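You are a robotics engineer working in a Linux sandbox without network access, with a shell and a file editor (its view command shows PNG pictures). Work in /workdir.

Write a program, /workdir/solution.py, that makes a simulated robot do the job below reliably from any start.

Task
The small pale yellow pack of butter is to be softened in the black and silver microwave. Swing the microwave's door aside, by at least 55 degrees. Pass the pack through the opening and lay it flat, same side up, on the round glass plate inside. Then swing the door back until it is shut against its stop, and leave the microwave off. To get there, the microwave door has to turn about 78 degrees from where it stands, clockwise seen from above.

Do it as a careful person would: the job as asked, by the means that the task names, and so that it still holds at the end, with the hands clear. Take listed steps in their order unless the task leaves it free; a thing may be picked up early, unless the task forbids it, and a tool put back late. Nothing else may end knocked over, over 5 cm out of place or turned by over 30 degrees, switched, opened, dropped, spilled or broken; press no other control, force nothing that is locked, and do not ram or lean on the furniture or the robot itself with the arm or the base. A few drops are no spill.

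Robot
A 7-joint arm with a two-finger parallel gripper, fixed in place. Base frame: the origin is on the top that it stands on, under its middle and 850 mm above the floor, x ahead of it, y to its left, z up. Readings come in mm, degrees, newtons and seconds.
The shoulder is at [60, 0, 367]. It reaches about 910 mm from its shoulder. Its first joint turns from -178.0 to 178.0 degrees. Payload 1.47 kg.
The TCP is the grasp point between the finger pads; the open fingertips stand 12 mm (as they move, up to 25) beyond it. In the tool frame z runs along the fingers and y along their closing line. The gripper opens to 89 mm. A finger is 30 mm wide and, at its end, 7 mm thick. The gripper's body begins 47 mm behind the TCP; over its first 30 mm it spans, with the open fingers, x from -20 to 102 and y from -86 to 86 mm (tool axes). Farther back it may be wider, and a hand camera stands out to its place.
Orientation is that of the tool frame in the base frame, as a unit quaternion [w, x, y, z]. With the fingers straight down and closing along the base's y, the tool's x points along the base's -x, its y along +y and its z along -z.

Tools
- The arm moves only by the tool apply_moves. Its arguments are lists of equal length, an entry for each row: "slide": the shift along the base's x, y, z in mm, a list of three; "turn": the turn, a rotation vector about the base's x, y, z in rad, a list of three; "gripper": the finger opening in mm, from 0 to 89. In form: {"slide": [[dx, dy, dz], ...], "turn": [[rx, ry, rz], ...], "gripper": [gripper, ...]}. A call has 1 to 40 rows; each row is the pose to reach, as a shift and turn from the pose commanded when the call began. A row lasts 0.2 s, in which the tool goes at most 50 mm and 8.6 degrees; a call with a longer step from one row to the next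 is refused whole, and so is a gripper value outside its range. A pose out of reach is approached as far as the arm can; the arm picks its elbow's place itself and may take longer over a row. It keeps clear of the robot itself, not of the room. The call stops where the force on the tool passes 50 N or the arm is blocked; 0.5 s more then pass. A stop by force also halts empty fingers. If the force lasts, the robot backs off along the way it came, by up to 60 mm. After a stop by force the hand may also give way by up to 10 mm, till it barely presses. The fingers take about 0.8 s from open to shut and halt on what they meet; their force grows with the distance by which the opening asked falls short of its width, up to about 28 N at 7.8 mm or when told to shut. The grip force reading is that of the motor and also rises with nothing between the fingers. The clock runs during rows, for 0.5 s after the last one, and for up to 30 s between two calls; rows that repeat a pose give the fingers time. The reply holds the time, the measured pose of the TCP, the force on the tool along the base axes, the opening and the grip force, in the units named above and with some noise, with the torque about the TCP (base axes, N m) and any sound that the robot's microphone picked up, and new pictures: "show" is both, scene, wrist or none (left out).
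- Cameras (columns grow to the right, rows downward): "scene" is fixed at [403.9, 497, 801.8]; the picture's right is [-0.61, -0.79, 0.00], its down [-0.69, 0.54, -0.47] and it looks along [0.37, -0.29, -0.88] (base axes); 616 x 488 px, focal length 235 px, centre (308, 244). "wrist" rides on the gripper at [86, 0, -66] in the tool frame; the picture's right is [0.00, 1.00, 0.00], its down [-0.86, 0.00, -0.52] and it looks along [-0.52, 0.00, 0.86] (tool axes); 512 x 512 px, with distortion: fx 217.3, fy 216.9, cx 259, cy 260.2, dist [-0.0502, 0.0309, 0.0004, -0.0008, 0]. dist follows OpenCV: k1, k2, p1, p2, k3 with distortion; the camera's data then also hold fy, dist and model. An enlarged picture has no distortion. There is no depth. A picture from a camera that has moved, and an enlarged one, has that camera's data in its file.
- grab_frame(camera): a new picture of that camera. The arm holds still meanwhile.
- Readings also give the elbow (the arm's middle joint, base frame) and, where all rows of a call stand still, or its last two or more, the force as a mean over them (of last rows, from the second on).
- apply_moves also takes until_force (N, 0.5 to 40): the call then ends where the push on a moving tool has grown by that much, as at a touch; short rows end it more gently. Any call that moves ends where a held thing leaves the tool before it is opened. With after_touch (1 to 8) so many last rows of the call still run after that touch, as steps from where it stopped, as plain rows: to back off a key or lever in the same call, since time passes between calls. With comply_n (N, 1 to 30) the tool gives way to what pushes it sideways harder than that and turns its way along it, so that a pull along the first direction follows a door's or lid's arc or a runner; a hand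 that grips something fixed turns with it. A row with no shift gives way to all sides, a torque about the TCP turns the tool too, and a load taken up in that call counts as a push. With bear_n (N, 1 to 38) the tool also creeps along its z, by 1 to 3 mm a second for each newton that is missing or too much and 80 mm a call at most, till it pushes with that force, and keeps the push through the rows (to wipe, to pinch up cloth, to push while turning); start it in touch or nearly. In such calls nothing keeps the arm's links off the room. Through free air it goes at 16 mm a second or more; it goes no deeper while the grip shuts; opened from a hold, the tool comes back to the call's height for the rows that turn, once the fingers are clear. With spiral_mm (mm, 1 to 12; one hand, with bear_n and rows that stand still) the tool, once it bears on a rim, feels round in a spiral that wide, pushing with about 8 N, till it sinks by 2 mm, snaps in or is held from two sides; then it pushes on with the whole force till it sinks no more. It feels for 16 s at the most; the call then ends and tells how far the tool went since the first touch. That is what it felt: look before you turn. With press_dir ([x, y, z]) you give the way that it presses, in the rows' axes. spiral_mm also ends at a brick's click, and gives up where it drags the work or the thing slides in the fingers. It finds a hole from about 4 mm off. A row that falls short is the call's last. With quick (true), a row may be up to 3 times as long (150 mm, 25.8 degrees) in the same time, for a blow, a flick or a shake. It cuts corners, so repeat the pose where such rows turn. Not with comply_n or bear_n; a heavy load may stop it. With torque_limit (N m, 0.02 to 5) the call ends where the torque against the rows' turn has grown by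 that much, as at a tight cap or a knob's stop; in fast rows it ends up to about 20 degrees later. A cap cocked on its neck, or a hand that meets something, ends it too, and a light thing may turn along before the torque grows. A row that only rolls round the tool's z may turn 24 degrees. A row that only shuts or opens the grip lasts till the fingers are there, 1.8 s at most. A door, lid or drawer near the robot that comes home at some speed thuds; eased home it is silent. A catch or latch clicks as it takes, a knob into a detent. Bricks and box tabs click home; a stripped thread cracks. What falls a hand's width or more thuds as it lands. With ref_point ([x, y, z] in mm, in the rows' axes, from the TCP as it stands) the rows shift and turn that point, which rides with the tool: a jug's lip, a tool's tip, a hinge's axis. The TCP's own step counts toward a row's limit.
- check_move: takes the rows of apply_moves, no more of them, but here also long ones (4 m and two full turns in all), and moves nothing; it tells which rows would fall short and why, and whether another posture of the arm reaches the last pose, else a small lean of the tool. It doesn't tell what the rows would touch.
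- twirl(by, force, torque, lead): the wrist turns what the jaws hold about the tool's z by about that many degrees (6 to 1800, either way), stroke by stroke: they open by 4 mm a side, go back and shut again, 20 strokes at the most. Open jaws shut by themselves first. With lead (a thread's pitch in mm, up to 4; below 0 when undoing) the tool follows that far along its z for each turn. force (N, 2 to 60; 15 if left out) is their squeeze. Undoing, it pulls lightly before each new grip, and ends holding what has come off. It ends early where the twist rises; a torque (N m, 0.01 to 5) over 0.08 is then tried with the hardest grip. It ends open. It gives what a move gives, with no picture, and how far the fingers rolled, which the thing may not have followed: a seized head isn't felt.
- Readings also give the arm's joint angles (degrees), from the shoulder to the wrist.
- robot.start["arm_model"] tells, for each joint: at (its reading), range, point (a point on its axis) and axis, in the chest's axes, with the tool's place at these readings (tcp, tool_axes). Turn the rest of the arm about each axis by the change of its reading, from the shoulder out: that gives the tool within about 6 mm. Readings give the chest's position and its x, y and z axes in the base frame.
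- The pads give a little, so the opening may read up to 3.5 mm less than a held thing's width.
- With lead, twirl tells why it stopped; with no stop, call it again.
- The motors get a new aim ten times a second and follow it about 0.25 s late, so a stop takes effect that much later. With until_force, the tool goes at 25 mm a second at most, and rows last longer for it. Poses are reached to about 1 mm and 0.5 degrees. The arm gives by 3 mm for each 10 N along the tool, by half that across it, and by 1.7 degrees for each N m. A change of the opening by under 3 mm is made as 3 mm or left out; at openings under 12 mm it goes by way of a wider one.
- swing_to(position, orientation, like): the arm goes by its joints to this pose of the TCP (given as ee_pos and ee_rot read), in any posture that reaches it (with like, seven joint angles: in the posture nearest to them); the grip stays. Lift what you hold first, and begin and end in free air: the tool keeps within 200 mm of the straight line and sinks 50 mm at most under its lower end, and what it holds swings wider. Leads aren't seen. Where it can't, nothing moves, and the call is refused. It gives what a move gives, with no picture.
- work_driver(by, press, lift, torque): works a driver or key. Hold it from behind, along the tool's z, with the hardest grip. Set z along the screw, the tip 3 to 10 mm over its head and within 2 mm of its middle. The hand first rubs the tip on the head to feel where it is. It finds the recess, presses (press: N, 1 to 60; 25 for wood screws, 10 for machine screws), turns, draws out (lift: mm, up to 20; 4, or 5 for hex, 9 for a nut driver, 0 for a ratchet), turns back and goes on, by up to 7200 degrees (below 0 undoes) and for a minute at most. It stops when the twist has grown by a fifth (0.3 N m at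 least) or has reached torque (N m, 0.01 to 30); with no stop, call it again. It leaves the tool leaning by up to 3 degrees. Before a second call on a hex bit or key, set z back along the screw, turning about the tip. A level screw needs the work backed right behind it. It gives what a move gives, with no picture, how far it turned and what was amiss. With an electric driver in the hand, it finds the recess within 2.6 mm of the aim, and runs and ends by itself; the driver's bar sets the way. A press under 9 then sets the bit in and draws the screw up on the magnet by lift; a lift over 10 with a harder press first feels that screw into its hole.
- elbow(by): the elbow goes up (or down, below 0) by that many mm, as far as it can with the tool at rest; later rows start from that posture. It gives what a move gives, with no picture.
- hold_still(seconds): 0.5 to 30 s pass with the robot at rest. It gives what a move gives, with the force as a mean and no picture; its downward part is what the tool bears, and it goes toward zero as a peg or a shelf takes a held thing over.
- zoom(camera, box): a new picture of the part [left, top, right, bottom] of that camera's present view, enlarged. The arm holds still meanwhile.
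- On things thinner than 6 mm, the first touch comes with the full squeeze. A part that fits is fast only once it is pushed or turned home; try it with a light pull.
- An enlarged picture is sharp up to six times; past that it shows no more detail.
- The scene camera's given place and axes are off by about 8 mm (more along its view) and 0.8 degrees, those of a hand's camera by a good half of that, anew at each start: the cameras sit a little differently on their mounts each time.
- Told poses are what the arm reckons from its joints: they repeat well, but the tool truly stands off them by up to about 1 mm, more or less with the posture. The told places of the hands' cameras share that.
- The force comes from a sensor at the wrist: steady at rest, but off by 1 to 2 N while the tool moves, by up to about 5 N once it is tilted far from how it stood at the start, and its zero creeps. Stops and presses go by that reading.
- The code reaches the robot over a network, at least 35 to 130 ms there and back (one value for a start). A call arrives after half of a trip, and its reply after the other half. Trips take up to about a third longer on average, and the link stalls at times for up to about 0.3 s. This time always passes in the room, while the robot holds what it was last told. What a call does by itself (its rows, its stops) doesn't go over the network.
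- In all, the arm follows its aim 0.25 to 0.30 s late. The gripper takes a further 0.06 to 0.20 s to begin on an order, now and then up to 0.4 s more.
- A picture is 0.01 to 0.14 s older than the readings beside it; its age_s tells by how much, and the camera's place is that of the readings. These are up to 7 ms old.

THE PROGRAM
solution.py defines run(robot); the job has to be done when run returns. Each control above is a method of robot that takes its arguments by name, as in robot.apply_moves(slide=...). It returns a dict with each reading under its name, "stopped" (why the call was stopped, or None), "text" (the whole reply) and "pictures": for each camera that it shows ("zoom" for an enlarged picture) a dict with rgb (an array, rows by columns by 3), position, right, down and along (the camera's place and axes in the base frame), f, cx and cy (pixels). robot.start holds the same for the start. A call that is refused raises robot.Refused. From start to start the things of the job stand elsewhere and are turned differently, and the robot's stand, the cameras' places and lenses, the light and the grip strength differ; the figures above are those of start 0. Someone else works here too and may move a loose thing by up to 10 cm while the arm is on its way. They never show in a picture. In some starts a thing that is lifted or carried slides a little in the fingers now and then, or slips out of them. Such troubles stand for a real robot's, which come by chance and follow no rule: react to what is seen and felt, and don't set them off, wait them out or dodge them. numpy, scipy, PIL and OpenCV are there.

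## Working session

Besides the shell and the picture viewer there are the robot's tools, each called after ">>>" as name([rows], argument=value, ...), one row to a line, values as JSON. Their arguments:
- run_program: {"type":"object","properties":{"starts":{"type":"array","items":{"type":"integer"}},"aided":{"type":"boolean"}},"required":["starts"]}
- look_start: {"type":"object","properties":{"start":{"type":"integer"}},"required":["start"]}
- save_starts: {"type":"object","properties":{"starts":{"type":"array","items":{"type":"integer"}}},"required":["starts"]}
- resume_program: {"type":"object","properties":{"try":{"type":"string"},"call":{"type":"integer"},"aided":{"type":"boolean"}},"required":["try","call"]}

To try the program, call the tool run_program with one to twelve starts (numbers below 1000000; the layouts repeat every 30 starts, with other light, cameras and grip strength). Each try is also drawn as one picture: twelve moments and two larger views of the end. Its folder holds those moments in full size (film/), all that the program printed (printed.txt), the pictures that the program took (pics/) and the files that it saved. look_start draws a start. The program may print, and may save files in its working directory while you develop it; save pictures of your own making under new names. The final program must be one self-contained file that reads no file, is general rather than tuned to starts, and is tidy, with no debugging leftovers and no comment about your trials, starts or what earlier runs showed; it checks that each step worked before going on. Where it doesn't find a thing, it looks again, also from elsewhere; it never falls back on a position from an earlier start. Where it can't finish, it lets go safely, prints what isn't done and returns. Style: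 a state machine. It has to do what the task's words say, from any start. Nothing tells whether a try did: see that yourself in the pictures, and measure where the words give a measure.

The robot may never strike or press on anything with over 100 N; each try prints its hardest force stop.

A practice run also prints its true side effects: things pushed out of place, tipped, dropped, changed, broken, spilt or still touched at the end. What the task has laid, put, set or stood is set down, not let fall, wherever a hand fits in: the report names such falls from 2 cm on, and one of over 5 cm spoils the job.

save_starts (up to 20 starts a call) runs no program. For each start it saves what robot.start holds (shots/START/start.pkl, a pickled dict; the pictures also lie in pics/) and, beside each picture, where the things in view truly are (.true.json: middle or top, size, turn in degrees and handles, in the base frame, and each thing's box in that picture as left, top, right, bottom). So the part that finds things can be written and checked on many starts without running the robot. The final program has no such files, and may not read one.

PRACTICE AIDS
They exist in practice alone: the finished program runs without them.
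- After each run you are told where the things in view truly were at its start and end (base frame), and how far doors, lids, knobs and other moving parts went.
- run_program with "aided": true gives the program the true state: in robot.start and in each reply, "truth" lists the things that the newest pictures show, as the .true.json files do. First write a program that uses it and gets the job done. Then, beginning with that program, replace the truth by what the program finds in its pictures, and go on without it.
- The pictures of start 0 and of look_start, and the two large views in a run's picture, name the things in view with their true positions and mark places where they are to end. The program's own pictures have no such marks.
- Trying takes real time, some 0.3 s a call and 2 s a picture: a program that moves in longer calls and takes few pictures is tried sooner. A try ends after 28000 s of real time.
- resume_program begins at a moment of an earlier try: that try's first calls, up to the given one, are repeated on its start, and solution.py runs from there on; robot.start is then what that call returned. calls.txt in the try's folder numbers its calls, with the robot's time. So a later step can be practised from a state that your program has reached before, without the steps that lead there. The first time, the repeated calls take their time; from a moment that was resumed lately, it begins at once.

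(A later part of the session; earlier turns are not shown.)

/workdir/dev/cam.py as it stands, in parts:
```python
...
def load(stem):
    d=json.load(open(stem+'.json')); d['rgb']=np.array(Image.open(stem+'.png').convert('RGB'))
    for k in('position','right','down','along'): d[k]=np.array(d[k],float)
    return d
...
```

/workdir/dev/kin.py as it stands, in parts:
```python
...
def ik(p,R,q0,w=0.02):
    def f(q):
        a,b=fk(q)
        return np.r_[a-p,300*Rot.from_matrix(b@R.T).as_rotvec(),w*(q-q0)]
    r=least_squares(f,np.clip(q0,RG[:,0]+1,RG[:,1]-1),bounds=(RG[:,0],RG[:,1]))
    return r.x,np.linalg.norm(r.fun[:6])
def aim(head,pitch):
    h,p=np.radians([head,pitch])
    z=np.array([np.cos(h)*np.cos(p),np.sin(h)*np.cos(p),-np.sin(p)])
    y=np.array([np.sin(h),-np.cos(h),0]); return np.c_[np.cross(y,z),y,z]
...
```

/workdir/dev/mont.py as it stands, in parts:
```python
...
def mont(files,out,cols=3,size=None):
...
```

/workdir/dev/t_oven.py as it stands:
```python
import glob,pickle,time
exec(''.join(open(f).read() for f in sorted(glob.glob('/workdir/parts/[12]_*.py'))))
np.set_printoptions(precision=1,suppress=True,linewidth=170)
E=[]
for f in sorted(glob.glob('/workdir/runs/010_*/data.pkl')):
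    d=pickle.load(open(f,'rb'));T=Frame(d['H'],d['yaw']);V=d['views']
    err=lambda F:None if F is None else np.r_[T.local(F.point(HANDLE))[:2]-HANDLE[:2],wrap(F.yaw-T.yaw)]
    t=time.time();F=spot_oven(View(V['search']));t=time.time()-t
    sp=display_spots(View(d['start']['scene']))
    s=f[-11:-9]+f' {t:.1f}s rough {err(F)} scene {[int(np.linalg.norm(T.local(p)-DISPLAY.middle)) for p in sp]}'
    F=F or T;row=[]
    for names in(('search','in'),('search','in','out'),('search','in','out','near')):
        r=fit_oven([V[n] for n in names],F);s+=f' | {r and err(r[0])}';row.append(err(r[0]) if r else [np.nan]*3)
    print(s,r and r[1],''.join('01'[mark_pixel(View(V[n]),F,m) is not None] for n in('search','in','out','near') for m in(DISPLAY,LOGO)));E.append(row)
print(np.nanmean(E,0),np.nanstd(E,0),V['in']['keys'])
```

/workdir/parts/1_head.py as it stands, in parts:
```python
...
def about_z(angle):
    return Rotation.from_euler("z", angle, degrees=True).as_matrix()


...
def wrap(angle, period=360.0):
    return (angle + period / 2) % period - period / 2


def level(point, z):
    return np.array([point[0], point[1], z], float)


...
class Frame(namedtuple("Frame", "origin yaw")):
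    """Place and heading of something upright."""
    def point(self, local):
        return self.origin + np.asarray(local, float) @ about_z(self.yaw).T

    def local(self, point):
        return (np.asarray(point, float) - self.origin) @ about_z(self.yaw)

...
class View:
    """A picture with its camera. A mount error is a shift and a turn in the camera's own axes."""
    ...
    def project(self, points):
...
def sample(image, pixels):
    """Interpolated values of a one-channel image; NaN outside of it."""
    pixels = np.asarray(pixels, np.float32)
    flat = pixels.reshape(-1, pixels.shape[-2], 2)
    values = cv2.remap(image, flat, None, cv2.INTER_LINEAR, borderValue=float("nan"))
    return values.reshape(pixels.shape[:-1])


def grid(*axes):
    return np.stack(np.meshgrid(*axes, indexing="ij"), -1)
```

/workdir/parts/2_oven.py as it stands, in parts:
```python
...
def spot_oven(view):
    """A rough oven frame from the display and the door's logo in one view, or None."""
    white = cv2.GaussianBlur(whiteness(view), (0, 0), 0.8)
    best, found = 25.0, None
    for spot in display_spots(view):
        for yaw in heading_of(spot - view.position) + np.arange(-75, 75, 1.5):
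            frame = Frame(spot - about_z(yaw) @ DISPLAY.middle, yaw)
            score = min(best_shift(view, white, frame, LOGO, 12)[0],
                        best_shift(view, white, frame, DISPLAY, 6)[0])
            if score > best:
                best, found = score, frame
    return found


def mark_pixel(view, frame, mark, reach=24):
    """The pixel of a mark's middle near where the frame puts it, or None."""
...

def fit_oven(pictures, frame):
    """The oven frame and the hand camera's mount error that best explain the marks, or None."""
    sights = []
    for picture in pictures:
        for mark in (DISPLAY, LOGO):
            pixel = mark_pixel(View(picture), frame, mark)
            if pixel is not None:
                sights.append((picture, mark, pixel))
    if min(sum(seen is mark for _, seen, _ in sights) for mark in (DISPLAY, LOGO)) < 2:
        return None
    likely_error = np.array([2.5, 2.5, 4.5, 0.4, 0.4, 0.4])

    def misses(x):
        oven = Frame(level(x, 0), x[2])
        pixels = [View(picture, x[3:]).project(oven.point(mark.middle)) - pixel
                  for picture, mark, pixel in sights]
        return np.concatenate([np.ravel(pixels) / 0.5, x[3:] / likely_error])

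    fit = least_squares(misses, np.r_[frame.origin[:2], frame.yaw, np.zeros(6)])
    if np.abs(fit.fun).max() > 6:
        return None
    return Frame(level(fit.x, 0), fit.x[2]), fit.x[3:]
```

View /workdir/view/m.png

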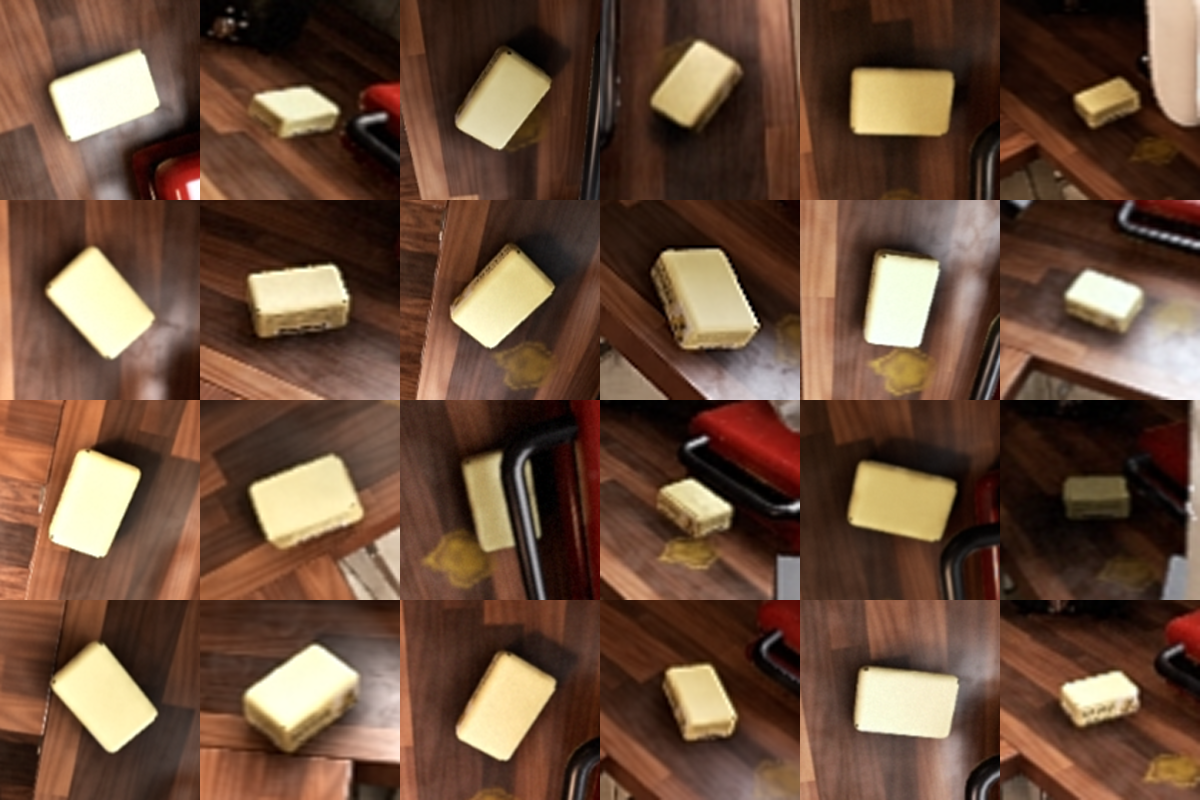

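```bash
cd /workdir && cat > /tmp/r.py <<'EOF'
import sys,json,glob;sys.path.insert(0,'/workdir/dev')
from kin import *
np.set_printoptions(precision=0,suppress=True,linewidth=150)
print(RG)
for pt in (15,20,25,29,33,38):
    q=np.array([0,50,0,100,0,20,0.]);last=None
    for r in range(800,900,3):
        q,e=ik(np.array([60+r,0,85.]),aim(0,pt),q,0.002)
        if e>0.5: break
        last=(r,q.copy())
    q2,e=ik(np.array([60+560,0,31.]),aim(0,pt),np.array([0,40,0,70,0,0,0.]),0.002)
    print(pt,last,'stage',q2)
for s in range(30):
    S=pickle.load(open(f'/workdir/shots/{s}/start.pkl','rb'))
    T=[t for f in glob.glob(f'/workdir/shots/{s}/pics/*.true.json') for t in (lambda j:j if isinstance(j,list) else j.get('things',[]))(json.load(open(f)))]
    d=[t for t in T if t['name']=='microwave door'];b=[t for t in T if t['name']=='butter pack'][0]
    p=np.array(S['ee_pos']);az=lambda p:np.degrees(np.arctan2(p[1],p[0]-60))
    if d:
        h=d[0]['handles'][0];print(s,'start az %.0f r %.0f z %.0f'%(az(p),np.hypot(p[0]-60,p[1]),p[2]),'handle az %.0f'%az(h),'diff %.0f'%(az(p)-az(h)),'pack az %.0f'%az(b['centre']),'j7',S['joint angles'][6])
    else: print(s,'start az %.0f r %.0f z %.0f'%(az(p),np.hypot(p[0]-60,p[1]),p[2]),'pack az %.0f'%az(b['centre']))
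EOF
python3 /tmp/r.py
```

```text
[[-175.  175.]
 [-116.  118.]
 [-175.  175.]
 [  -3.  181.]
 [-175.  175.]
 [ -95.  178.]
 [-175.  175.]]
15 (851, array([   0.,  113., -170.,   23.,    5.,  -15.,  165.])) stage [  0.  79.  -0. 113.   0. -87.  -0.]
20 (848, array([  0., 103.,  -0.,  26.,   0., -19.,  -0.])) stage [  0.  74.  -0. 117.   0. -82.  -0.]
25 (854, array([  0.,  98.,  -0.,  31.,   0., -14.,  -0.])) stage [  0.  70.  -0. 121.   0. -76.  -0.]
29 (860, array([  0., 101.,  -0.,  23.,   0.,  -4.,  -0.])) stage [  0.  67.  -0. 123.   0. -71.  -0.]
33 (860, array([ 0., 94., -0., 31.,  0., -3., -0.])) stage [ -77.   94.   60.  124. -175.   47.   90.]
38 (860, array([ 0., 93., -0., 31.,  0.,  4., -0.])) stage [ -71.   83.   58.  123. -167.   45.   97.]
0 start az 54 r 394 z 288 handle az 24 diff 30 pack az 3 j7 -127.3
1 start az 4 r 455 z 306 handle az 24 diff -20 pack az 11 j7 -147.6
2 start az 10 r 403 z 293 handle az 24 diff -14 pack az 2 j7 -141.6
3 start az 26 r 332 z 382 handle az -25 diff 51 pack az -63 j7 -136.3
4 start az -26 r 373 z 351 handle az -73 diff 47 pack az -91 j7 151.8
5 start az 33 r 483 z 315 handle az 24 diff 10 pack az 7 j7 -146.0
6 start az -17 r 405 z 285 handle az 24 diff -40 pack az -8 j7 122.8
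7 start az -18 r 390 z 325 handle az -73 diff 56 pack az -98 j7 154.5
8 start az -16 r 406 z 376 handle az -27 diff 11 pack az -52 j7 129.2
9 start az -15 r 405 z 383 handle az 22 diff -37 pack az -1 j7 130.3
10 start az 67 r 347 z 371 handle az 22 diff 45 pack az -1 j7 -115.8
11 start az 66 r 489 z 289 handle az 24 diff 42 pack az 10 j7 -113.7
12 start az 22 r 432 z 329 handle az 24 diff -2 pack az 11 j7 -136.2
13 start az 50 r 493 z 367 handle az 24 diff 26 pack az 13 j7 -129.7
14 start az 68 r 342 z 319 handle az 24 diff 44 pack az 3 j7 -114.9
15 start az -28 r 409 z 355 handle az -26 diff -2 pack az -56 j7 146.4
16 start az 62 r 481 z 318 handle az 24 diff 39 pack az 11 j7 -117.4
17 start az 22 r 335 z 338 handle az 24 diff -2 pack az 12 j7 -138.1
18 start az 25 r 387 z 306 handle az 24 diff 1 pack az 9 j7 -141.9
19 start az -14 r 405 z 328 handle az 24 diff -38 pack az 6 j7 125.9
20 start az 40 r 487 z 330 handle az 24 diff 16 pack az 2 j7 -139.8
21 start az -40 r 396 z 344 handle az -27 diff -13 pack az -61 j7 138.9
22 start az 27 r 453 z 294 handle az 24 diff 3 pack az 7 j7 -153.6
23 start az -3 r 467 z 302 handle az 24 diff -27 pack az -3 j7 -155.4
24 start az -64 r 337 z 303 handle az -26 diff -39 pack az -57 j7 114.3
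25 start az 82 r 360 z 296 handle az 24 diff 59 pack az 9 j7 -99.8
26 start az -32 r 382 z 295 handle az -27 diff -5 pack az -52 j7 141.3
27 start az 81 r 355 z 309 handle az 24 diff 57 pack az -2 j7 -101.5
28 start az 30 r 481 z 294 handle az -26 diff 56 pack az -53 j7 -148.7
29 start az -6 r 403 z 379 handle az 24 diff -30 pack az 10 j7 136.2
```

View /workdir/start0/pics/000_scene.png

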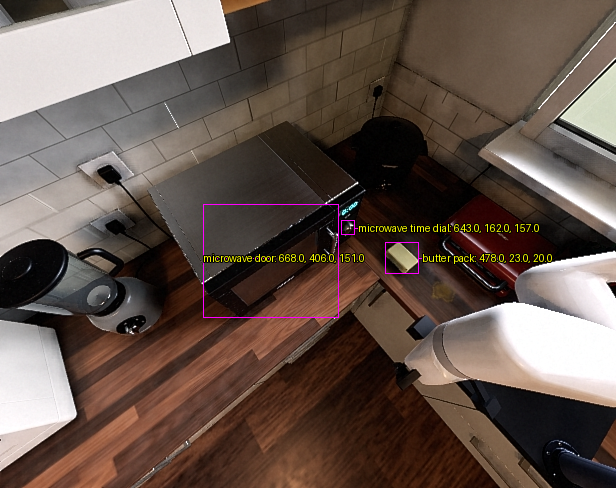

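```bash
cd /workdir && python3 - <<'EOF'
s=open('parts/2_oven.py').read()
i=s.index('def fit_oven')
s=s[:i]+'''def fit_oven(pictures, frame):
    """The oven frame and the hand camera's mount error that best explain the marks, or None."""
    likely_error = np.array([30, 30, 5, 2.5, 2.5, 4.5, 0.4, 0.4, 0.4])
    guess = np.r_[frame.origin[:2], frame.yaw, np.zeros(6)]
    best, sights = guess, []

    def misses(x):
        oven = Frame(level(x, 0), x[2])
        pixels = [View(picture, x[3:]).project(oven.point(mark.middle)) - pixel
                  for picture, mark, pixel in sights]
        return np.concatenate([np.ravel(pixels) / 0.5, (x - guess) / likely_error])

    for picture in pictures:
        for mark in (DISPLAY, LOGO):
            pixel = mark_pixel(View(picture, best[3:]), frame, mark)
            if pixel is None:
                continue
            sights.append((picture, mark, pixel))
            fit = least_squares(misses, best)
            if np.abs(fit.fun).max() > 5:
                sights.pop()
            else:
                best, frame = fit.x, Frame(level(fit.x, 0), fit.x[2])
    seen = [sum(sight[1] is mark for sight in sights) for mark in (DISPLAY, LOGO)]
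    return (frame, best[3:]) if seen[0] >= 3 and seen[1] >= 2 else None
'''
open('parts/2_oven.py','w').write(s)
EOF
sed -i "s/for names in((.search.,.in.),/for names in(/" dev/t_oven.py; python3 dev/t_oven.py
cat > parts/3_pack.py <<'EOF'


# ---------------------------------------------------------------- finding the pack

def log_colours(view):
    return np.log(cv2.GaussianBlur(view.rgb.astype(np.float32), (0, 0), 0.7) + 12)


def paleness(view):
    """High on the pack, low on the brown worktop."""
    red, green, blue = cv2.split(log_colours(view))
    return green - 0.4 * red


def outline_contrast(view, image, pack, size):
    """How much of the outline of a box at this place shows as a step down outward, from -1 to 1."""
    corners = view.project(pack.point(grid([-0.49, 0.49], [-0.49, 0.49], [0.03, 0.97]).reshape(-1, 3) * size))
    hull = cv2.convexHull(corners.astype(np.float32))[:, 0]
    edges = np.roll(hull, -1, 0) - hull
    lengths = np.linalg.norm(edges, axis=1)
    outward = edges[:, None, ::-1] * [1, -1] / lengths[:, None, None] * max(1.5, lengths.sum() / 110)
    pixels = hull[:, None] + edges[:, None] * np.linspace(0.1, 0.9, 12)[:, None]
    steps = sum(sample(image, pixels - k * outward) - sample(image, pixels + k * outward) for k in (0.4, 1.0))
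    return float(np.average(np.nan_to_num(np.tanh(steps / 0.6)).mean(1), weights=lengths))


def pale_patches(view, image, near, reach, size):
    """Rough frames of the places where a top face of this size is paler than its ground."""
    cell = 4.0
    steps = np.arange(-reach - 80, reach + 80, cell)
    places = near + grid(steps, steps, [size[2]])[:, :, 0]
    flat = sample(image, view.project(places))
    seen = np.isfinite(flat) & (np.linalg.norm(places - near, axis=-1) < reach + size[2])
    flat = np.nan_to_num(flat, nan=np.nanmedian(flat) if seen.any() else 0)
    offsets = grid(*[np.arange(-80, 81, cell)] * 2, [0])[:, :, 0]
    yaws, responses = np.arange(0, 180, 15), []
    for yaw in yaws:
        beyond = (np.abs(offsets @ about_z(yaw)) - size / 2)[..., :2].max(-1)
        inside, ring = beyond < -2, (beyond > 4) & (beyond < 20)
        responses.append(cv2.filter2D(flat, -1, inside / inside.sum() - ring / ring.sum()))
    response = np.max(responses, 0) * seen
    peaks = np.argwhere((response >= cv2.dilate(response, np.ones((13, 13)))) & (response > 0.04))
    peaks = sorted(map(tuple, peaks), key=lambda peak: -response[peak])[:6]
    return [Frame(level(places[peak], near[2]), yaws[np.argmax(responses, 0)[peak]]) for peak in peaks]


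def looks_like_butter(view, pack, size):
    """Whether most of the top face is of one colour between yellow and white."""
    top = grid(np.linspace(-0.4, 0.4, 9), np.linspace(-0.4, 0.4, 7), [1]).reshape(-1, 3) * size
    colours = np.stack([sample(channel, view.project(pack.point(top)))
                        for channel in cv2.split(log_colours(view))], -1)
    if np.isnan(colours).any():
        return False
    red, green, blue = usual = np.median(colours, 0)
    even = np.mean(np.abs(colours - usual).max(1) < 0.15)
    return even > 0.5 and green - red > -0.3 and (green - blue > 0.12 or green > np.log(240))


def find_pack(view, near, reach, image=None, size=PACK):
    """(contrast, frame) of the best box on the level of `near` and within reach of it; (0, None) if none."""
    image = paleness(view) if image is None else image
    found = [(0.0, None)]
    for rough in pale_patches(view, image, near, reach, size):
        def placed(x):
            return Frame(rough.origin + level(x, 0), rough.yaw + x[2])

        fit = minimize(lambda x: -outline_contrast(view, image, placed(x), size), np.zeros(3), method="Nelder-Mead",
                       options=dict(initial_simplex=np.vstack([np.zeros(3), 7 * np.eye(3)]), xatol=0.2, fatol=0.003))
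        if looks_like_butter(view, placed(fit.x), size):
            found.append((-fit.fun, placed(fit.x)))
    find_pack.all = sorted(found, key=lambda sight: -sight[0])
    return max(found, key=lambda sight: sight[0])
EOF
cat > dev/t_pack.py <<'EOF'
import glob,pickle,time,json
exec(''.join(open(f).read() for f in sorted(glob.glob('/workdir/parts/[123]_*.py'))))
np.set_printoptions(precision=1,suppress=True,linewidth=170)
def rep(v,near,reach,b):
    t=time.time();s,F=find_pack(v,near,reach);t=time.time()-t
    c=np.array(b['centre'])
    other=max([x[0] for x in find_pack.all if x[1] is None or np.linalg.norm(x[1].origin[:2]-c[:2])>50])
    if F is None: return 'NONE'
    e=F.origin[:2]-c[:2]
    return '%.2f/%.2f (%.0f %.0f %.0f)'%(s,other,*e,wrap(F.yaw-b['yaw'],180))
o=[]
for s in range(30):
    S=pickle.load(open(f'/workdir/shots/{s}/start.pkl','rb'))
    T=[t for f in glob.glob(f'/workdir/shots/{s}/pics/*.true.json') for t in (lambda j:j if isinstance(j,list) else j.get('things',[]))(json.load(open(f)))]
    b=[t for t in T if t['name']=='butter pack'][0]
    o.append(f"{s}: "+rep(View(S['pictures']['scene']),level(SHOULDER,0),750,b))
for k in range(0,30,5): print(' | '.join(o[k:k+5]))
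for f in sorted(glob.glob('/workdir/runs/010_*/data.pkl'))+sorted(glob.glob('/workdir/runs/007_*/data.pkl')):
    d=pickle.load(open(f,'rb'));T=Frame(d['H'],d['yaw']);V=d['views']
    m=fit_oven([V[n] for n in('search','in','out','near') if n in V],T);m=m[1] if m else np.zeros(6)
    b=d['b'] if 'b' in d else [t for t in V['b0']['truth'] if t['name']=='butter pack'][0]
    print(f[-11:-9],' | '.join(rep(View(V['b%d'%k],m),level(V['b%d'%k]['position'],0),380,b) for k in range(4)))
EOF
time python3 dev/t_pack.py
```

```text
33 0.1s rough [-1.   4.3 -1.1] scene [47] | [1.1 0.2 0.1] | [1.2 0.1 0.2] [-1.4  2.  -0.6 -0.3 -0.2 -0.4] 11111110
37 0.1s rough [-6.5  8.4 -0.9] scene [] | [-0.1  2.4 -0. ] | [-0.   2.5 -0. ] [-0.3  2.  -4.7  0.2 -0.3 -0.2] 11111110
38 0.1s rough [-0.7 -4.4  0.4] scene [22] | [-0.9  0.5 -0.1] | [-1.   0.5 -0.1] [-0.9 -2.2  5.1 -0.1  0.7 -0.4] 11111110
40 0.1s rough [22.  -8.9  0.2] scene [10] | [-0.9 -1.2  0.2] | [-0.8 -1.3  0.3] [-0.6 -2.1  3.   0.4  0.4  0.4] 11111010
41 0.1s rough [-1.8 -2.3 -1.7] scene [8] | [-0.6  0.5 -0.3] | [-0.7  0.6 -0.4] [ 0.8 -1.4  4.2 -0.5 -0.2  0. ] 11111110
44 0.1s rough [-2.2 -4.   1.9] scene [1150, 14] | [-0.3  0.1  0.2] | [-0.3 -0.1  0.4] [-1.8  0.8 -0.9  0.   0.7  0. ] 11111110
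46 0.1s rough [16.3 -6.6 -1.3] scene [8] | [ 0.5 -0.6  0. ] | [ 0.7 -0.6  0.1] [ 5.8 -1.1 -2.4  0.6  0.4  0.1] 11111000
51 0.1s rough [2.3 5.7 0.6] scene [23] | [ 1.6  3.  -0. ] | [ 1.4  3.2 -0.2] [-1.7  0.1  0.1  0.1 -0.1 -0.1] 11111010
54 0.1s rough [-0.6 -3.4  2.2] scene [11] | [ 0.3 -1.4  0.4] | [ 0.3 -1.4  0.4] [ 1.1 -0.5 -0.9  0.1 -0.   0. ] 11111010
55 0.1s rough [-4.6 -4.8  0.7] scene [5] | [ 0.1 -1.4 -0.2] | [ 0.1 -1.4 -0.3] [-0.5  0.4  2.4 -0.3  0.   0. ] 11111010
57 0.1s rough [13.2 10.5  1. ] scene [6] | [-0.4  1.6  0.1] | [-0.6  1.6 -0. ] [-1.6 -5.6  1.6  0.4 -0.4  0.1] 11111000
58 0.1s rough [-6.1  3.1  1.4] scene [9] | [-0.6 -0.5 -0.2] | [-0.3 -0.6 -0. ] [-3.6 -0.3 -1.7  0.2 -0.1 -0.3] 11111110
[[-0.   0.3  0. ]
 [-0.   0.3  0. ]] [[0.8 1.4 0.2]
 [0.7 1.4 0.2]] ['stopped', 'text', 'taken', 'truth', 'pictures']
0: 0.98/0.00 (3 -19 -1) | 1: NONE | 2: 0.89/0.00 (9 15 0) | 3: 0.95/0.43 (1 -1 -0) | 4: 0.91/0.33 (-9 -9 0)
5: 0.95/0.00 (11 -14 1) | 6: 0.94/0.27 (26 -16 -1) | 7: 0.95/0.26 (-26 1 1) | 8: 0.93/0.51 (-6 2 1) | 9: 0.84/0.21 (-10 5 0)
10: 0.97/0.00 (3 -4 -1) | 11: 0.93/0.21 (9 0 -1) | 12: 0.79/0.00 (7 -1 -1) | 13: 0.88/0.00 (3 -1 1) | 14: NONE
15: 0.91/0.00 (-19 2 -1) | 16: 0.96/0.53 (-8 11 -0) | 17: 0.99/0.00 (-5 2 -0) | 18: 0.95/0.31 (8 -13 1) | 19: 0.98/0.24 (16 -33 -0)
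20: 0.84/0.00 (-5 -14 -1) | 21: 0.93/0.00 (11 9 -0) | 22: 0.40/0.40 (368 -264 -44) | 23: 0.57/0.00 (-12 -7 -2) | 24: 0.99/0.00 (-15 6 2)
25: NONE | 26: 0.99/0.00 (-28 -17 2) | 27: 0.56/0.00 (-20 -1 -0) | 28: 0.98/0.00 (-0 -31 1) | 29: 0.99/0.37 (-6 4 2)
33 0.87/0.56 (1 0 0) | 0.93/0.65 (2 -0 1) | 0.97/0.00 (0 -1 1) | 0.98/0.00 (-0 -0 0)
37 0.97/0.40 (0 -1 1) | 0.99/0.00 (1 1 1) | 0.99/0.00 (0 1 0) | 0.92/0.47 (2 -0 0)
38 0.99/0.00 (-0 -0 0) | 0.99/0.00 (-0 1 1) | 1.00/0.00 (-1 -0 0) | 0.99/0.00 (-2 -1 0)
40 0.93/0.00 (-0 -0 0) | 0.97/0.00 (-1 -1 0) | 0.98/0.00 (-0 1 0) | 0.97/0.00 (-1 -0 0)
41 0.98/0.45 (-0 1 0) | 0.99/0.46 (-1 0 -1) | 0.99/0.43 (0 1 -1) | 0.96/0.45 (0 2 -0)
44 0.91/0.00 (-2 -1 -1) | 0.94/0.00 (-0 -0 0) | 0.99/0.30 (1 -1 0) | 0.96/0.00 (-1 -1 0)
46 0.98/0.00 (0 0 -0) | 0.99/0.00 (-0 1 0) | 0.98/0.00 (-0 0 0) | 0.96/0.00 (0 0 1)
51 NONE | NONE | 0.25/0.25 (214 157 -74) | NONE
54 0.98/0.00 (-0 -1 0) | 0.99/0.00 (1 0 1) | 0.88/0.00 (1 1 0) | 0.98/0.00 (-1 -0 1)
55 0.98/0.00 (-1 -2 -0) | 0.99/0.00 (1 -1 -0) | 0.99/0.00 (-0 -2 -1) | 0.98/0.00 (0 -1 -0)
57 0.99/0.00 (0 1 0) | 1.00/0.00 (-2 1 1) | 0.99/0.00 (-0 1 1) | 0.98/0.00 (0 1 0)
58 0.94/0.00 (0 0 -1) | 0.97/0.00 (-0 0 0) | 0.99/0.00 (-0 -0 -0) | 0.98/0.00 (-0 -0 -0)
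21 NONE | NONE | NONE | NONE
23 0.49/0.49 (-176 105 46) | 0.69/0.47 (-11 1 -0) | 0.83/0.51 (-12 2 1) | 0.77/0.52 (-13 1 0)
t4 0.79/0.00 (-0 1 -0) | 0.82/0.00 (1 -1 -0) | 0.92/0.00 (2 -1 -0) | 0.86/0.00 (2 1 0)
t6 0.81/0.00 (-2 -1 -1) | 0.78/0.00 (-2 -1 1) | 0.10/0.10 (-361 55 46) | NONE
real	0m17.425s
user	0m17.201s
sys	0m0.348s
```

```bash
cd /workdir && cat > dev/patch3.py <<'EOF'
import glob,pickle,sys,json;sys.path.insert(0,'dev');from mont import mont
exec(''.join(open(f).read() for f in sorted(glob.glob('/workdir/parts/[123]_*.py'))))
ims=[]
def add(v,b,h):
    c=v.project(np.array(b['centre']));ims.append(cv2.resize(cv2.getRectSubPix(v.rgb,(2*h,2*h),tuple(c)),(240,240),interpolation=cv2.INTER_CUBIC))
for s in (1,14,22,25,23,27):
    S=pickle.load(open(f'/workdir/shots/{s}/start.pkl','rb'))
    T=[t for f in glob.glob(f'/workdir/shots/{s}/pics/*.true.json') for t in (lambda j:j if isinstance(j,list) else j.get('things',[]))(json.load(open(f)))]
    add(View(S['pictures']['scene']),[t for t in T if t['name']=='butter pack'][0],35)
for f in ('010_start51','007_start21','007_start6','007_start23'):
    d=pickle.load(open(f'runs/{f}/data.pkl','rb'));V=d['views']
    b=d['b'] if 'b' in d else [t for t in V['b0']['truth'] if t['name']=='butter pack'][0]
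    for k in range(4): add(View(V['b%d'%k]),b,70)
d=pickle.load(open(f'runs/010_start33/data.pkl','rb'));v=View(d['views']['b1']);find_pack(v,level(v.position,0),380);add(v,dict(centre=find_pack.all[1][1].origin),70)
d=pickle.load(open(f'runs/010_start41/data.pkl','rb'));v=View(d['views']['b1']);find_pack(v,level(v.position,0),380);add(v,dict(centre=find_pack.all[1][1].origin),70)
mont(ims,'view/m.png',6)
EOF
python3 dev/patch3.py
```

```text
(no output)
```

View /workdir/view/m.png

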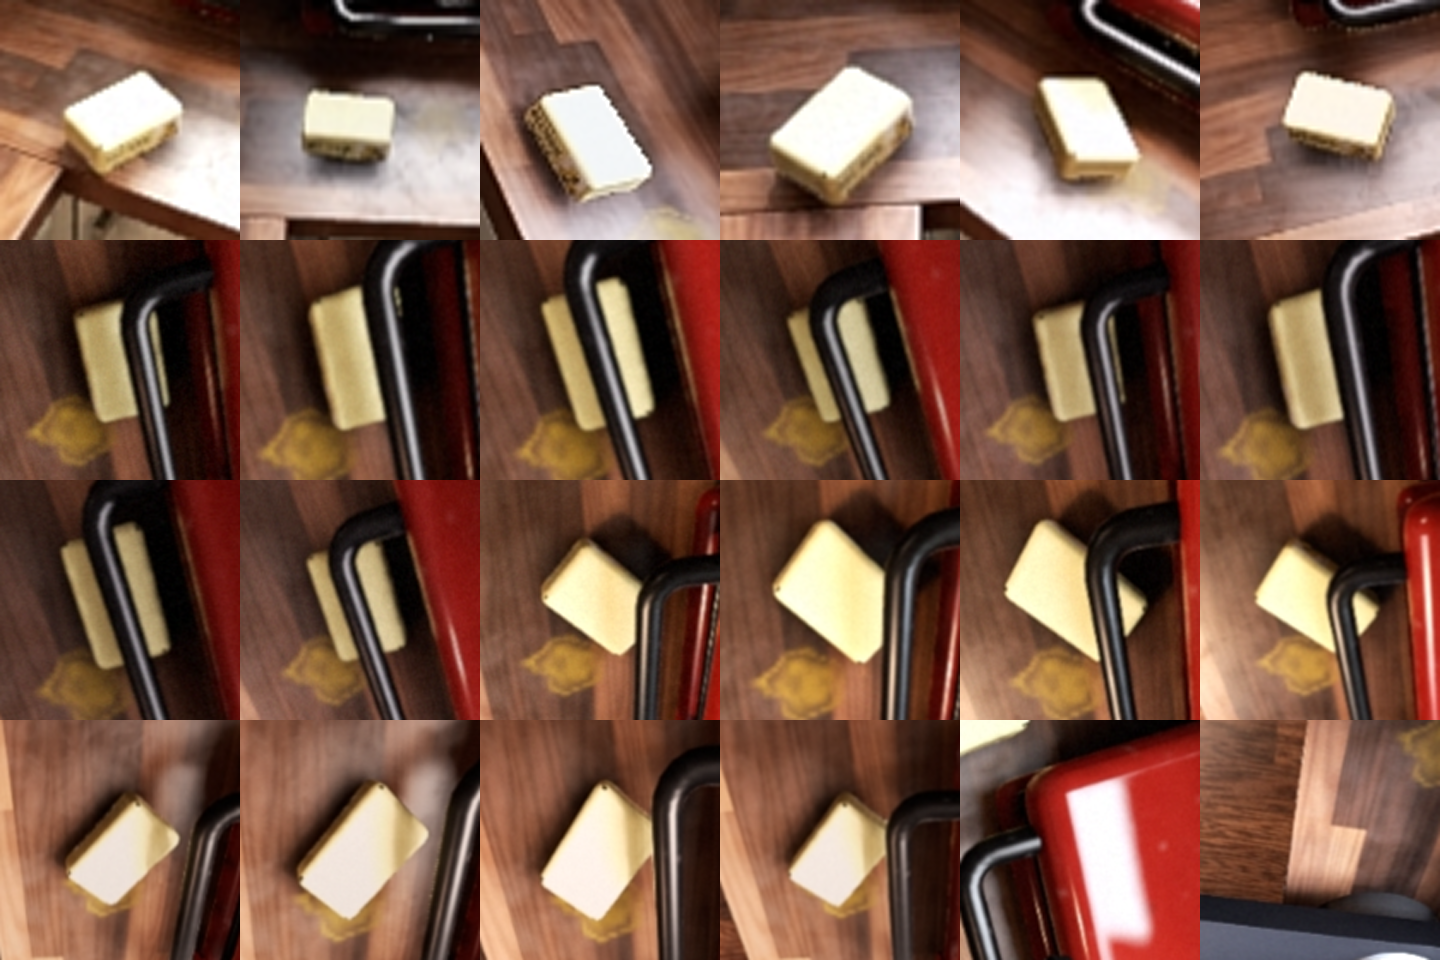

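```bash
cd /workdir && python3 - <<'EOF'
s=open('parts/3_pack.py').read()
i=s.index('def looks_like_butter')
s=s[:i]+'''def looks_like_butter(view, pack, size):
    """Whether the brighter part of the top face is yellow, or bleached white by the light."""
    top = grid(np.linspace(-0.4, 0.4, 9), np.linspace(-0.4, 0.4, 7), [1]).reshape(-1, 3) * size
    channels = cv2.split(log_colours(view))
    colours = np.stack([sample(channel, view.project(pack.point(top))) for channel in channels], -1)
    if np.isnan(colours).any():
        return False
    red, green, blue = np.median(colours[colours[:, 1] >= np.median(colours[:, 1])], 0)
    return green - red > -0.3 and (green - blue > 0.12 or green > channels[1].max() - 0.15)


def find_pack(views, near, reach, shade=paleness, size=PACK):
    """The best box on the level of `near` and within reach of it, by all these views together."""
    images = [shade(view) for view in views]

    def contrast(pack):
        return np.mean([outline_contrast(view, image, pack, size) for view, image in zip(views, images)])

    def moved(pack, by):
        return Frame(pack.origin + level(by, 0), pack.yaw + by[2])

    roughs = [rough for view, image in zip(views, images) for rough in pale_patches(view, image, near, reach, size)]
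    sights = [Sight(0.0, None)]
    for rough in roughs:
        if not any(looks_like_butter(view, rough, size) for view in views):
            continue
        fit = minimize(lambda by: -contrast(moved(rough, by)), np.zeros(3), method="Nelder-Mead",
                       options=dict(initial_simplex=np.vstack([np.zeros(3), 8 * np.eye(3)]), xatol=0.2, fatol=0.003))
        sights.append(Sight(-fit.fun, moved(rough, fit.x)))
    find_pack.all = sorted(sights, key=lambda sight: -sight[0])
    return max(sights, key=lambda sight: sight.contrast)
'''
s=s.replace('def log_colours','Sight = namedtuple("Sight", "contrast pack")\n\n\ndef log_colours',1)
open('parts/3_pack.py','w').write(s)
s=open('dev/t_pack.py').read()
s=s.replace("rep(View(S['pictures']['scene'])","rep([View(S['pictures']['scene'])]")
s=s.replace("""print(f[-11:-9],' | '.join(rep(View(V['b%d'%k],m),level(V['b%d'%k]['position'],0),380,b) for k in range(4)))""",
"""W=[View(V['b%d'%k],m) for k in range(4)];c=level(W[0].position,0);t=time.time();a=rep(W,c,380,b);print(f[-11:-9],a,'%.1fs'%(time.time()-t),'||',' | '.join(rep([w],c,380,b) for w in W))""")
open('dev/t_pack.py','w').write(s)
EOF
time python3 dev/t_pack.py
```

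```text
0: 0.98/0.00 (3 -19 -1) | 1: 0.57/0.57 (-341 -254 27) | 2: 0.89/0.29 (9 15 0) | 3: 0.95/0.43 (1 -1 0) | 4: 0.91/0.33 (-9 -9 0)
5: 0.95/0.46 (11 -14 1) | 6: 0.94/0.26 (26 -16 -2) | 7: 0.95/0.26 (-26 1 1) | 8: 0.93/0.52 (-6 2 0) | 9: 0.84/0.21 (-10 6 0)
10: 0.97/0.00 (3 -4 -1) | 11: 0.93/0.21 (8 0 -1) | 12: 0.79/0.39 (7 -1 -1) | 13: 0.88/0.25 (3 -1 1) | 14: 0.47/0.47 (-420 -260 68)
15: 0.91/0.37 (-19 2 -0) | 16: 0.96/0.52 (-8 11 -0) | 17: 0.99/0.34 (-5 2 0) | 18: 0.95/0.56 (8 -13 0) | 19: 0.98/0.42 (16 -33 -0)
20: 0.84/0.49 (-5 -14 -1) | 21: 0.93/0.38 (11 9 0) | 22: 0.49/0.49 (402 -299 -52) | 23: 0.57/0.00 (-11 -7 -1) | 24: 0.99/0.00 (-15 6 1)
25: 0.40/0.40 (-903 -321 -3) | 26: 0.99/0.00 (-28 -17 2) | 27: 0.58/0.58 (-409 -302 40) | 28: 0.98/0.28 (-0 -31 1) | 29: 0.99/0.38 (-6 4 1)
33 0.93/0.33 (1 -0 1) 1.0s || 0.56/0.56 (-175 49 89) | 0.93/0.65 (1 -0 1) | 0.97/0.70 (0 -1 1) | 0.98/0.58 (-1 -0 0)
37 0.96/0.42 (1 0 1) 0.7s || 0.97/0.40 (0 -1 1) | 0.99/0.00 (1 1 1) | 0.99/0.00 (0 1 0) | 0.92/0.47 (2 -0 0)
38 0.99/0.00 (-1 -0 1) 0.5s || 0.99/0.00 (0 -0 -0) | 0.99/0.00 (-0 0 1) | 1.00/0.00 (-1 -0 0) | 0.99/0.00 (-2 -1 0)
40 0.96/0.47 (-1 -0 0) 0.9s || 0.93/0.39 (-1 -0 1) | 0.97/0.00 (-1 -1 0) | 0.98/0.60 (-0 1 0) | 0.97/0.39 (-1 -0 0)
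41 0.98/0.32 (-0 1 -0) 0.6s || 0.98/0.45 (-0 1 0) | 0.99/0.46 (-1 1 -1) | 0.99/0.43 (0 1 -1) | 0.96/0.45 (0 2 -0)
44 0.93/0.41 (-0 -0 0) 0.9s || 0.91/0.47 (-2 -1 -1) | 0.94/0.42 (-0 -0 1) | 0.99/0.62 (1 -1 0) | 0.96/0.50 (-1 -1 0)
46 0.97/0.10 (-0 0 0) 0.6s || 0.98/0.00 (0 0 -0) | 0.99/0.00 (-0 0 0) | 0.98/0.00 (0 0 0) | 0.96/0.00 (-0 1 1)
51 0.84/0.30 (1 -0 1) 0.7s || 0.86/0.00 (2 -0 1) | 0.87/0.57 (2 -0 1) | 0.86/0.00 (0 -0 2) | 0.82/0.30 (-1 -0 1)
54 0.96/0.15 (0 0 1) 0.6s || 0.98/0.00 (0 -1 0) | 0.99/0.00 (1 0 1) | 0.88/0.18 (1 1 1) | 0.98/0.28 (-1 -0 1)
55 0.99/0.23 (-0 -2 -0) 0.5s || 0.98/0.00 (-1 -2 -0) | 0.99/0.30 (1 -1 -0) | 0.99/0.00 (-0 -2 -1) | 0.98/0.00 (0 -1 -0)
57 0.99/0.20 (-0 1 0) 0.5s || 0.99/0.00 (0 0 0) | 1.00/0.00 (-2 1 1) | 0.99/0.28 (-0 1 1) | 0.98/0.00 (0 1 -0)
58 0.97/0.36 (-0 0 0) 0.7s || 0.94/0.28 (0 0 -0) | 0.97/0.00 (-0 0 1) | 0.99/0.00 (-0 -0 -0) | 0.98/0.50 (-0 -0 0)
21 0.84/0.24 (0 1 1) 0.7s || 0.87/0.47 (1 0 -0) | 0.89/0.00 (1 2 1) | 0.85/0.00 (-0 1 1) | 0.81/0.28 (-2 1 -0)
23 0.74/0.39 (-12 1 -0) 0.9s || 0.74/0.49 (-12 -0 -0) | 0.69/0.47 (-11 1 -0) | 0.83/0.81 (-12 2 1) | 0.77/0.52 (-13 1 -0)
t4 0.83/0.42 (1 0 -0) 1.0s || 0.79/0.00 (-0 1 -0) | 0.82/0.46 (1 -1 -0) | 0.92/0.59 (2 -1 -1) | 0.86/0.57 (1 1 1)
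t6 0.80/0.00 (-1 1 -0) 0.5s || 0.81/0.00 (-2 -1 -1) | 0.78/0.00 (-1 1 -1) | 0.87/0.00 (-0 0 1) | 0.78/0.00 (-1 1 -0)
real	0m24.493s
user	0m24.221s
sys	0m0.374s
```

```bash
cd /workdir && cat > /tmp/d.py <<'EOF'
import glob,pickle,time,json
exec(''.join(open(f).read() for f in sorted(glob.glob('/workdir/parts/[123]_*.py'))))
np.set_printoptions(precision=1,suppress=True,linewidth=170)
def dbg(v,near,reach,b):
    c=np.array(b['centre']);im=paleness(v)
    R=pale_patches(v,im,near,reach,PACK)
    k=[(i,int(np.linalg.norm(r.origin[:2]-c[:2]))) for i,r in enumerate(R)]
    i=min(k,key=lambda x:x[1])[0]
    px=v.project(level(c,40)).round().astype(int)
    print(k,looks_like_butter(v,R[i],PACK),v.rgb[px[1],px[0]],v.rgb[...,1].max())
for s in (1,14,22,25,27):
    S=pickle.load(open(f'/workdir/shots/{s}/start.pkl','rb'))
    T=[t for f in glob.glob(f'/workdir/shots/{s}/pics/*.true.json') for t in (lambda j:j if isinstance(j,list) else j.get('things',[]))(json.load(open(f)))]
    dbg(View(S['pictures']['scene']),level(SHOULDER,0),750,[t for t in T if t['name']=='butter pack'][0])
d=pickle.load(open('runs/010_start33/data.pkl','rb'));v=View(d['views']['b0']);dbg(v,level(v.position,0),380,d['b'])
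d=pickle.load(open('runs/007_start23/data.pkl','rb'));V=d['views'];print(list(V),fit_oven([V[n] for n in('search','in','out')],Frame(d['H'],d['yaw'])))
EOF
python3 /tmp/d.py
```

```text
[(0, 416), (1, 872), (2, 285), (3, 256), (4, 393), (5, 704)] False [254 254 255] 255
[(0, 344), (1, 251), (2, 296), (3, 243), (4, 360), (5, 485)] False [247 245 219] 255
[(0, 432), (1, 284), (2, 496), (3, 474), (4, 448), (5, 344)] False [255 254 252] 255
[(0, 500), (1, 469), (2, 859), (3, 692), (4, 341), (5, 958)] True [255 255 244] 255
[(0, 515), (1, 18), (2, 594), (3, 332), (4, 928), (5, 403)] True [255 246 233] 255
[(0, 175), (1, 15), (2, 280), (3, 329), (4, 313), (5, 189)] True [253 252 238] 255
['search', 'in', 'out', 'b0', 'b1', 'b2', 'b3'] None
```

```bash
cd /workdir && python3 - <<'EOF'
s=open('parts/3_pack.py').read()
i=s.index('def pale_patches');j=s.index('def looks_like_butter')
s=s[:i]+'''def pale_patches(view, image, near, reach, size):
    """Rough frames of the places where a top face of this size is paler than its ground on all sides."""
    cell = 4.0
    steps = np.arange(-reach - 80, reach + 80, cell)
    places = near + grid(steps, steps, [size[2]])[:, :, 0]
    flat = sample(image, view.project(places))
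    seen = np.isfinite(flat) & (np.linalg.norm(places - near, axis=-1) < reach + size[2])
    flat = np.nan_to_num(flat, nan=float(image.mean()))

    def mean_over(part):
        return cv2.filter2D(flat, -1, part / part.sum())

    offsets = grid(*[np.arange(-80, 81, cell)] * 2, [0])[:, :, 0]
    yaws, responses = np.arange(0, 180, 15), []
    for yaw in yaws:
        x, y, _ = np.moveaxis(offsets @ about_z(yaw), -1, 0)
        long, wide = np.abs(x) < size[0] / 2, np.abs(y) < size[1] / 2
        sides = [mean_over(beside & (np.abs(way - length / 2 - 11) < 8))
                 for way, length, beside in ((x, size[0], wide), (-x, size[0], wide),
                                             (y, size[1], long), (-y, size[1], long))]
        responses.append(mean_over(long & wide) - np.sort(sides, 0)[2:].mean(0))
    response, best_yaw = np.max(responses, 0) * seen, yaws[np.argmax(responses, 0)]
    peaks = np.argwhere((response >= cv2.dilate(response, np.ones((9, 9)))) & (response > 0.03))
    peaks = sorted(map(tuple, peaks), key=lambda peak: -response[peak])[:12]
    return [Frame(level(places[peak], near[2]), best_yaw[peak]) for peak in peaks]


'''+s[j:]
open('parts/3_pack.py','w').write(s)
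EOF
time python3 dev/t_pack.py
cat > /tmp/d.py <<'EOF'
import glob,pickle,time,json,sys;sys.path.insert(0,'dev');from mont import mont
exec(''.join(open(f).read() for f in sorted(glob.glob('/workdir/parts/[123]_*.py'))))
np.set_printoptions(precision=1,suppress=True,linewidth=170)
d=pickle.load(open('runs/007_start23/data.pkl','rb'));V=d['views'];T=Frame(d['H'],d['yaw'])
for n in('search','in','out'):
    v=View(V[n]);print(n,T.local(V[n]['p']) if 'p' in V[n] else '',[(mark_pixel(v,T,m),v.project(T.point(m.middle))) for m in(DISPLAY,LOGO)])
mont([V[n]['rgb'] for n in('search','in','out')],'view/m.png',3)
EOF
python3 /tmp/d.py
```

```text
0: 0.98/0.32 (3 -19 -1) | 1: 0.65/0.53 (-2 -2 2) | 2: 0.89/0.24 (9 16 0) | 3: 0.95/0.30 (1 -1 0) | 4: 0.91/0.26 (-9 -9 0)
5: 0.95/0.46 (11 -14 1) | 6: 0.94/0.35 (26 -16 -1) | 7: 0.95/0.52 (-26 0 1) | 8: 0.93/0.42 (-6 2 1) | 9: 0.84/0.47 (-10 6 0)
10: 0.97/0.43 (3 -4 -1) | 11: 0.93/0.31 (9 0 -1) | 12: 0.79/0.23 (7 -1 -1) | 13: 0.88/0.25 (3 -1 1) | 14: 0.69/0.69 (-357 -453 66)
15: 0.91/0.52 (-19 2 -1) | 16: 0.46/0.41 (-3 0 38) | 17: 0.99/0.42 (-5 2 -0) | 18: 0.95/0.40 (8 -13 -0) | 19: 0.98/0.49 (16 -33 -0)
20: 0.84/0.00 (-5 -14 -1) | 21: 0.93/0.44 (11 9 0) | 22: 0.67/0.45 (-21 22 1) | 23: 0.57/0.37 (-11 -7 -1) | 24: 0.99/0.32 (-15 6 1)
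25: 0.62/0.00 (-3 13 -0) | 26: 0.99/0.65 (-28 -17 2) | 27: 0.58/0.58 (-409 -302 40) | 28: 0.98/0.57 (-0 -31 1) | 29: 0.99/0.44 (-6 4 1)
33 0.93/0.33 (1 -0 1) 2.3s || 0.87/0.56 (1 0 1) | 0.93/0.65 (1 -0 1) | 0.97/0.70 (0 -1 1) | 0.98/0.39 (-1 -0 0)
37 0.96/0.34 (1 0 0) 2.2s || 0.97/0.25 (0 -1 1) | 0.99/0.14 (1 1 1) | 0.99/0.17 (0 1 0) | 0.92/0.47 (2 -0 0)
38 0.99/0.18 (-1 -0 1) 1.7s || 0.99/0.00 (-0 -0 0) | 0.99/0.17 (-0 0 1) | 1.00/0.00 (-1 -0 0) | 0.99/0.00 (-2 -1 0)
40 0.96/0.47 (-1 -0 0) 2.2s || 0.93/0.47 (-1 -0 1) | 0.97/0.18 (-1 -1 0) | 0.98/0.50 (-0 1 0) | 0.97/0.57 (-1 -0 0)
41 0.98/0.32 (-0 1 -0) 2.1s || 0.98/0.30 (-0 1 0) | 0.99/0.29 (-1 1 -1) | 0.99/0.43 (0 1 -1) | 0.96/0.18 (0 2 -0)
44 0.93/0.40 (-0 -0 0) 2.3s || 0.91/0.28 (-2 -1 -1) | 0.94/0.27 (-0 -0 1) | 0.99/0.62 (1 -1 0) | 0.96/0.40 (-1 -1 0)
46 0.97/0.15 (-0 0 0) 1.9s || 0.98/0.10 (1 0 -0) | 0.99/0.38 (-0 1 0) | 0.98/0.00 (0 0 0) | 0.96/0.02 (-0 1 1)
51 0.84/0.27 (1 -0 2) 2.1s || 0.86/0.00 (2 -0 1) | 0.87/0.28 (2 0 1) | 0.86/0.00 (0 -0 2) | 0.82/0.00 (-1 -0 1)
54 0.96/0.15 (0 0 1) 2.1s || 0.98/0.26 (0 -1 0) | 0.99/0.13 (1 0 1) | 0.88/0.18 (1 1 1) | 0.98/0.11 (-1 -0 1)
55 0.99/0.00 (-0 -2 -0) 1.6s || 0.98/0.00 (-1 -2 -0) | 0.99/0.00 (1 -1 -0) | 0.99/0.00 (-0 -2 -1) | 0.98/0.00 (0 -1 -0)
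57 0.99/0.17 (-0 1 0) 1.9s || 0.99/0.11 (0 0 0) | 1.00/0.22 (-2 1 1) | 0.99/0.00 (-0 1 1) | 0.98/0.00 (0 1 -0)
58 0.97/0.37 (-0 0 -0) 2.5s || 0.94/0.22 (0 0 -0) | 0.97/0.17 (-0 0 1) | 0.99/0.25 (-0 -0 -0) | 0.98/0.43 (-0 -0 0)
21 0.84/0.29 (0 1 1) 1.9s || 0.87/0.44 (1 0 -0) | 0.89/0.28 (1 2 1) | 0.85/0.20 (-0 1 1) | 0.81/0.00 (-2 1 -0)
23 0.74/0.35 (-12 1 -0) 2.5s || 0.74/0.33 (-12 -0 -0) | 0.69/0.33 (-12 1 -0) | 0.83/0.81 (-12 2 1) | 0.77/0.28 (-13 1 0)
t4 0.83/0.42 (1 -0 -0) 2.0s || 0.79/0.34 (-0 1 -0) | 0.82/0.46 (1 -1 -0) | 0.92/0.35 (2 -1 -0) | 0.86/0.36 (1 1 1)
t6 0.80/0.26 (-1 1 -0) 2.1s || 0.81/0.22 (-2 -1 -1) | 0.78/0.00 (-1 1 -1) | 0.87/0.11 (-0 0 1) | 0.78/0.12 (-1 1 -0)
search [-214.  -469.3  420.1] [(array([284.7, 301. ]), array([284.4, 297. ])), (array([381.1, 224. ]), array([381.7, 220.8]))]
in [-182.8 -293.9  379.7] [(array([169.3, 312.5]), array([166.8, 308. ])), (array([310.3, 227.9]), array([311.2, 223.8]))]
out [-173.9 -323.5  380.1] [(array([385.3, 156.8]), array([389.5, 146.2])), (None, array([203.4, 171.6]))]
real	1m14.515s
user	1m13.696s
sys	0m0.366s
```

```bash
cd /workdir && cat > /tmp/d.py <<'EOF'
import glob,pickle,time,json,sys
src=''.join(open(f).read() for f in sorted(glob.glob('/workdir/parts/[123]_*.py'))).replace("            if np.abs(fit.fun).max() > 5:","            print(fit.fun,fit.x)\n            if np.abs(fit.fun).max() > 5:").replace("            if pixel is None:","            print(pixel)\n            if pixel is None:")
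exec(src)
np.set_printoptions(precision=1,suppress=True,linewidth=170)
d=pickle.load(open('runs/007_start23/data.pkl','rb'));V=d['views'];T=Frame(d['H'],d['yaw'])
print(T,fit_oven([V[n] for n in('search','in','out')],T))
EOF
python3 /tmp/d.py
```

```text
[284.7 301. ]
[-0.  -0.   0.2  0.   0.2 -0.  -0.   0.   0.  -0.  -0. ] [658.7 594.2   1.   -0.   -0.1   0.    0.   -0.   -0. ]
[381.1 224. ]
[ 0.   0.  -0.1 -0.   0.2  0.   0.1 -0.  -0.1  0.1  0.1 -0.1 -0.1] [660.7 594.    0.6  -0.   -0.2   0.3   0.   -0.   -0. ]
[169.3 312.5]
[ 0.   0.2 -0.1 -0.   0.  -0.2  0.2  0.   0.1  0.  -0.2  0.3  0.2 -0.   0.1] [661.3 593.9   0.4   0.   -0.4   1.2   0.1  -0.    0. ]
[310.2 227.9]
[-0.3 -0.1 -0.7  0.3 -0.1  0.1  1.1 -0.3  0.4 -0.   0.   0.  -0.1  0.3  0.  -0.4  0.5] [664.9 592.6   0.1   0.1  -0.2   1.3   0.   -0.2   0.2]
None
None
Frame(origin=array([654., 593.,   0.]), yaw=0) None
```

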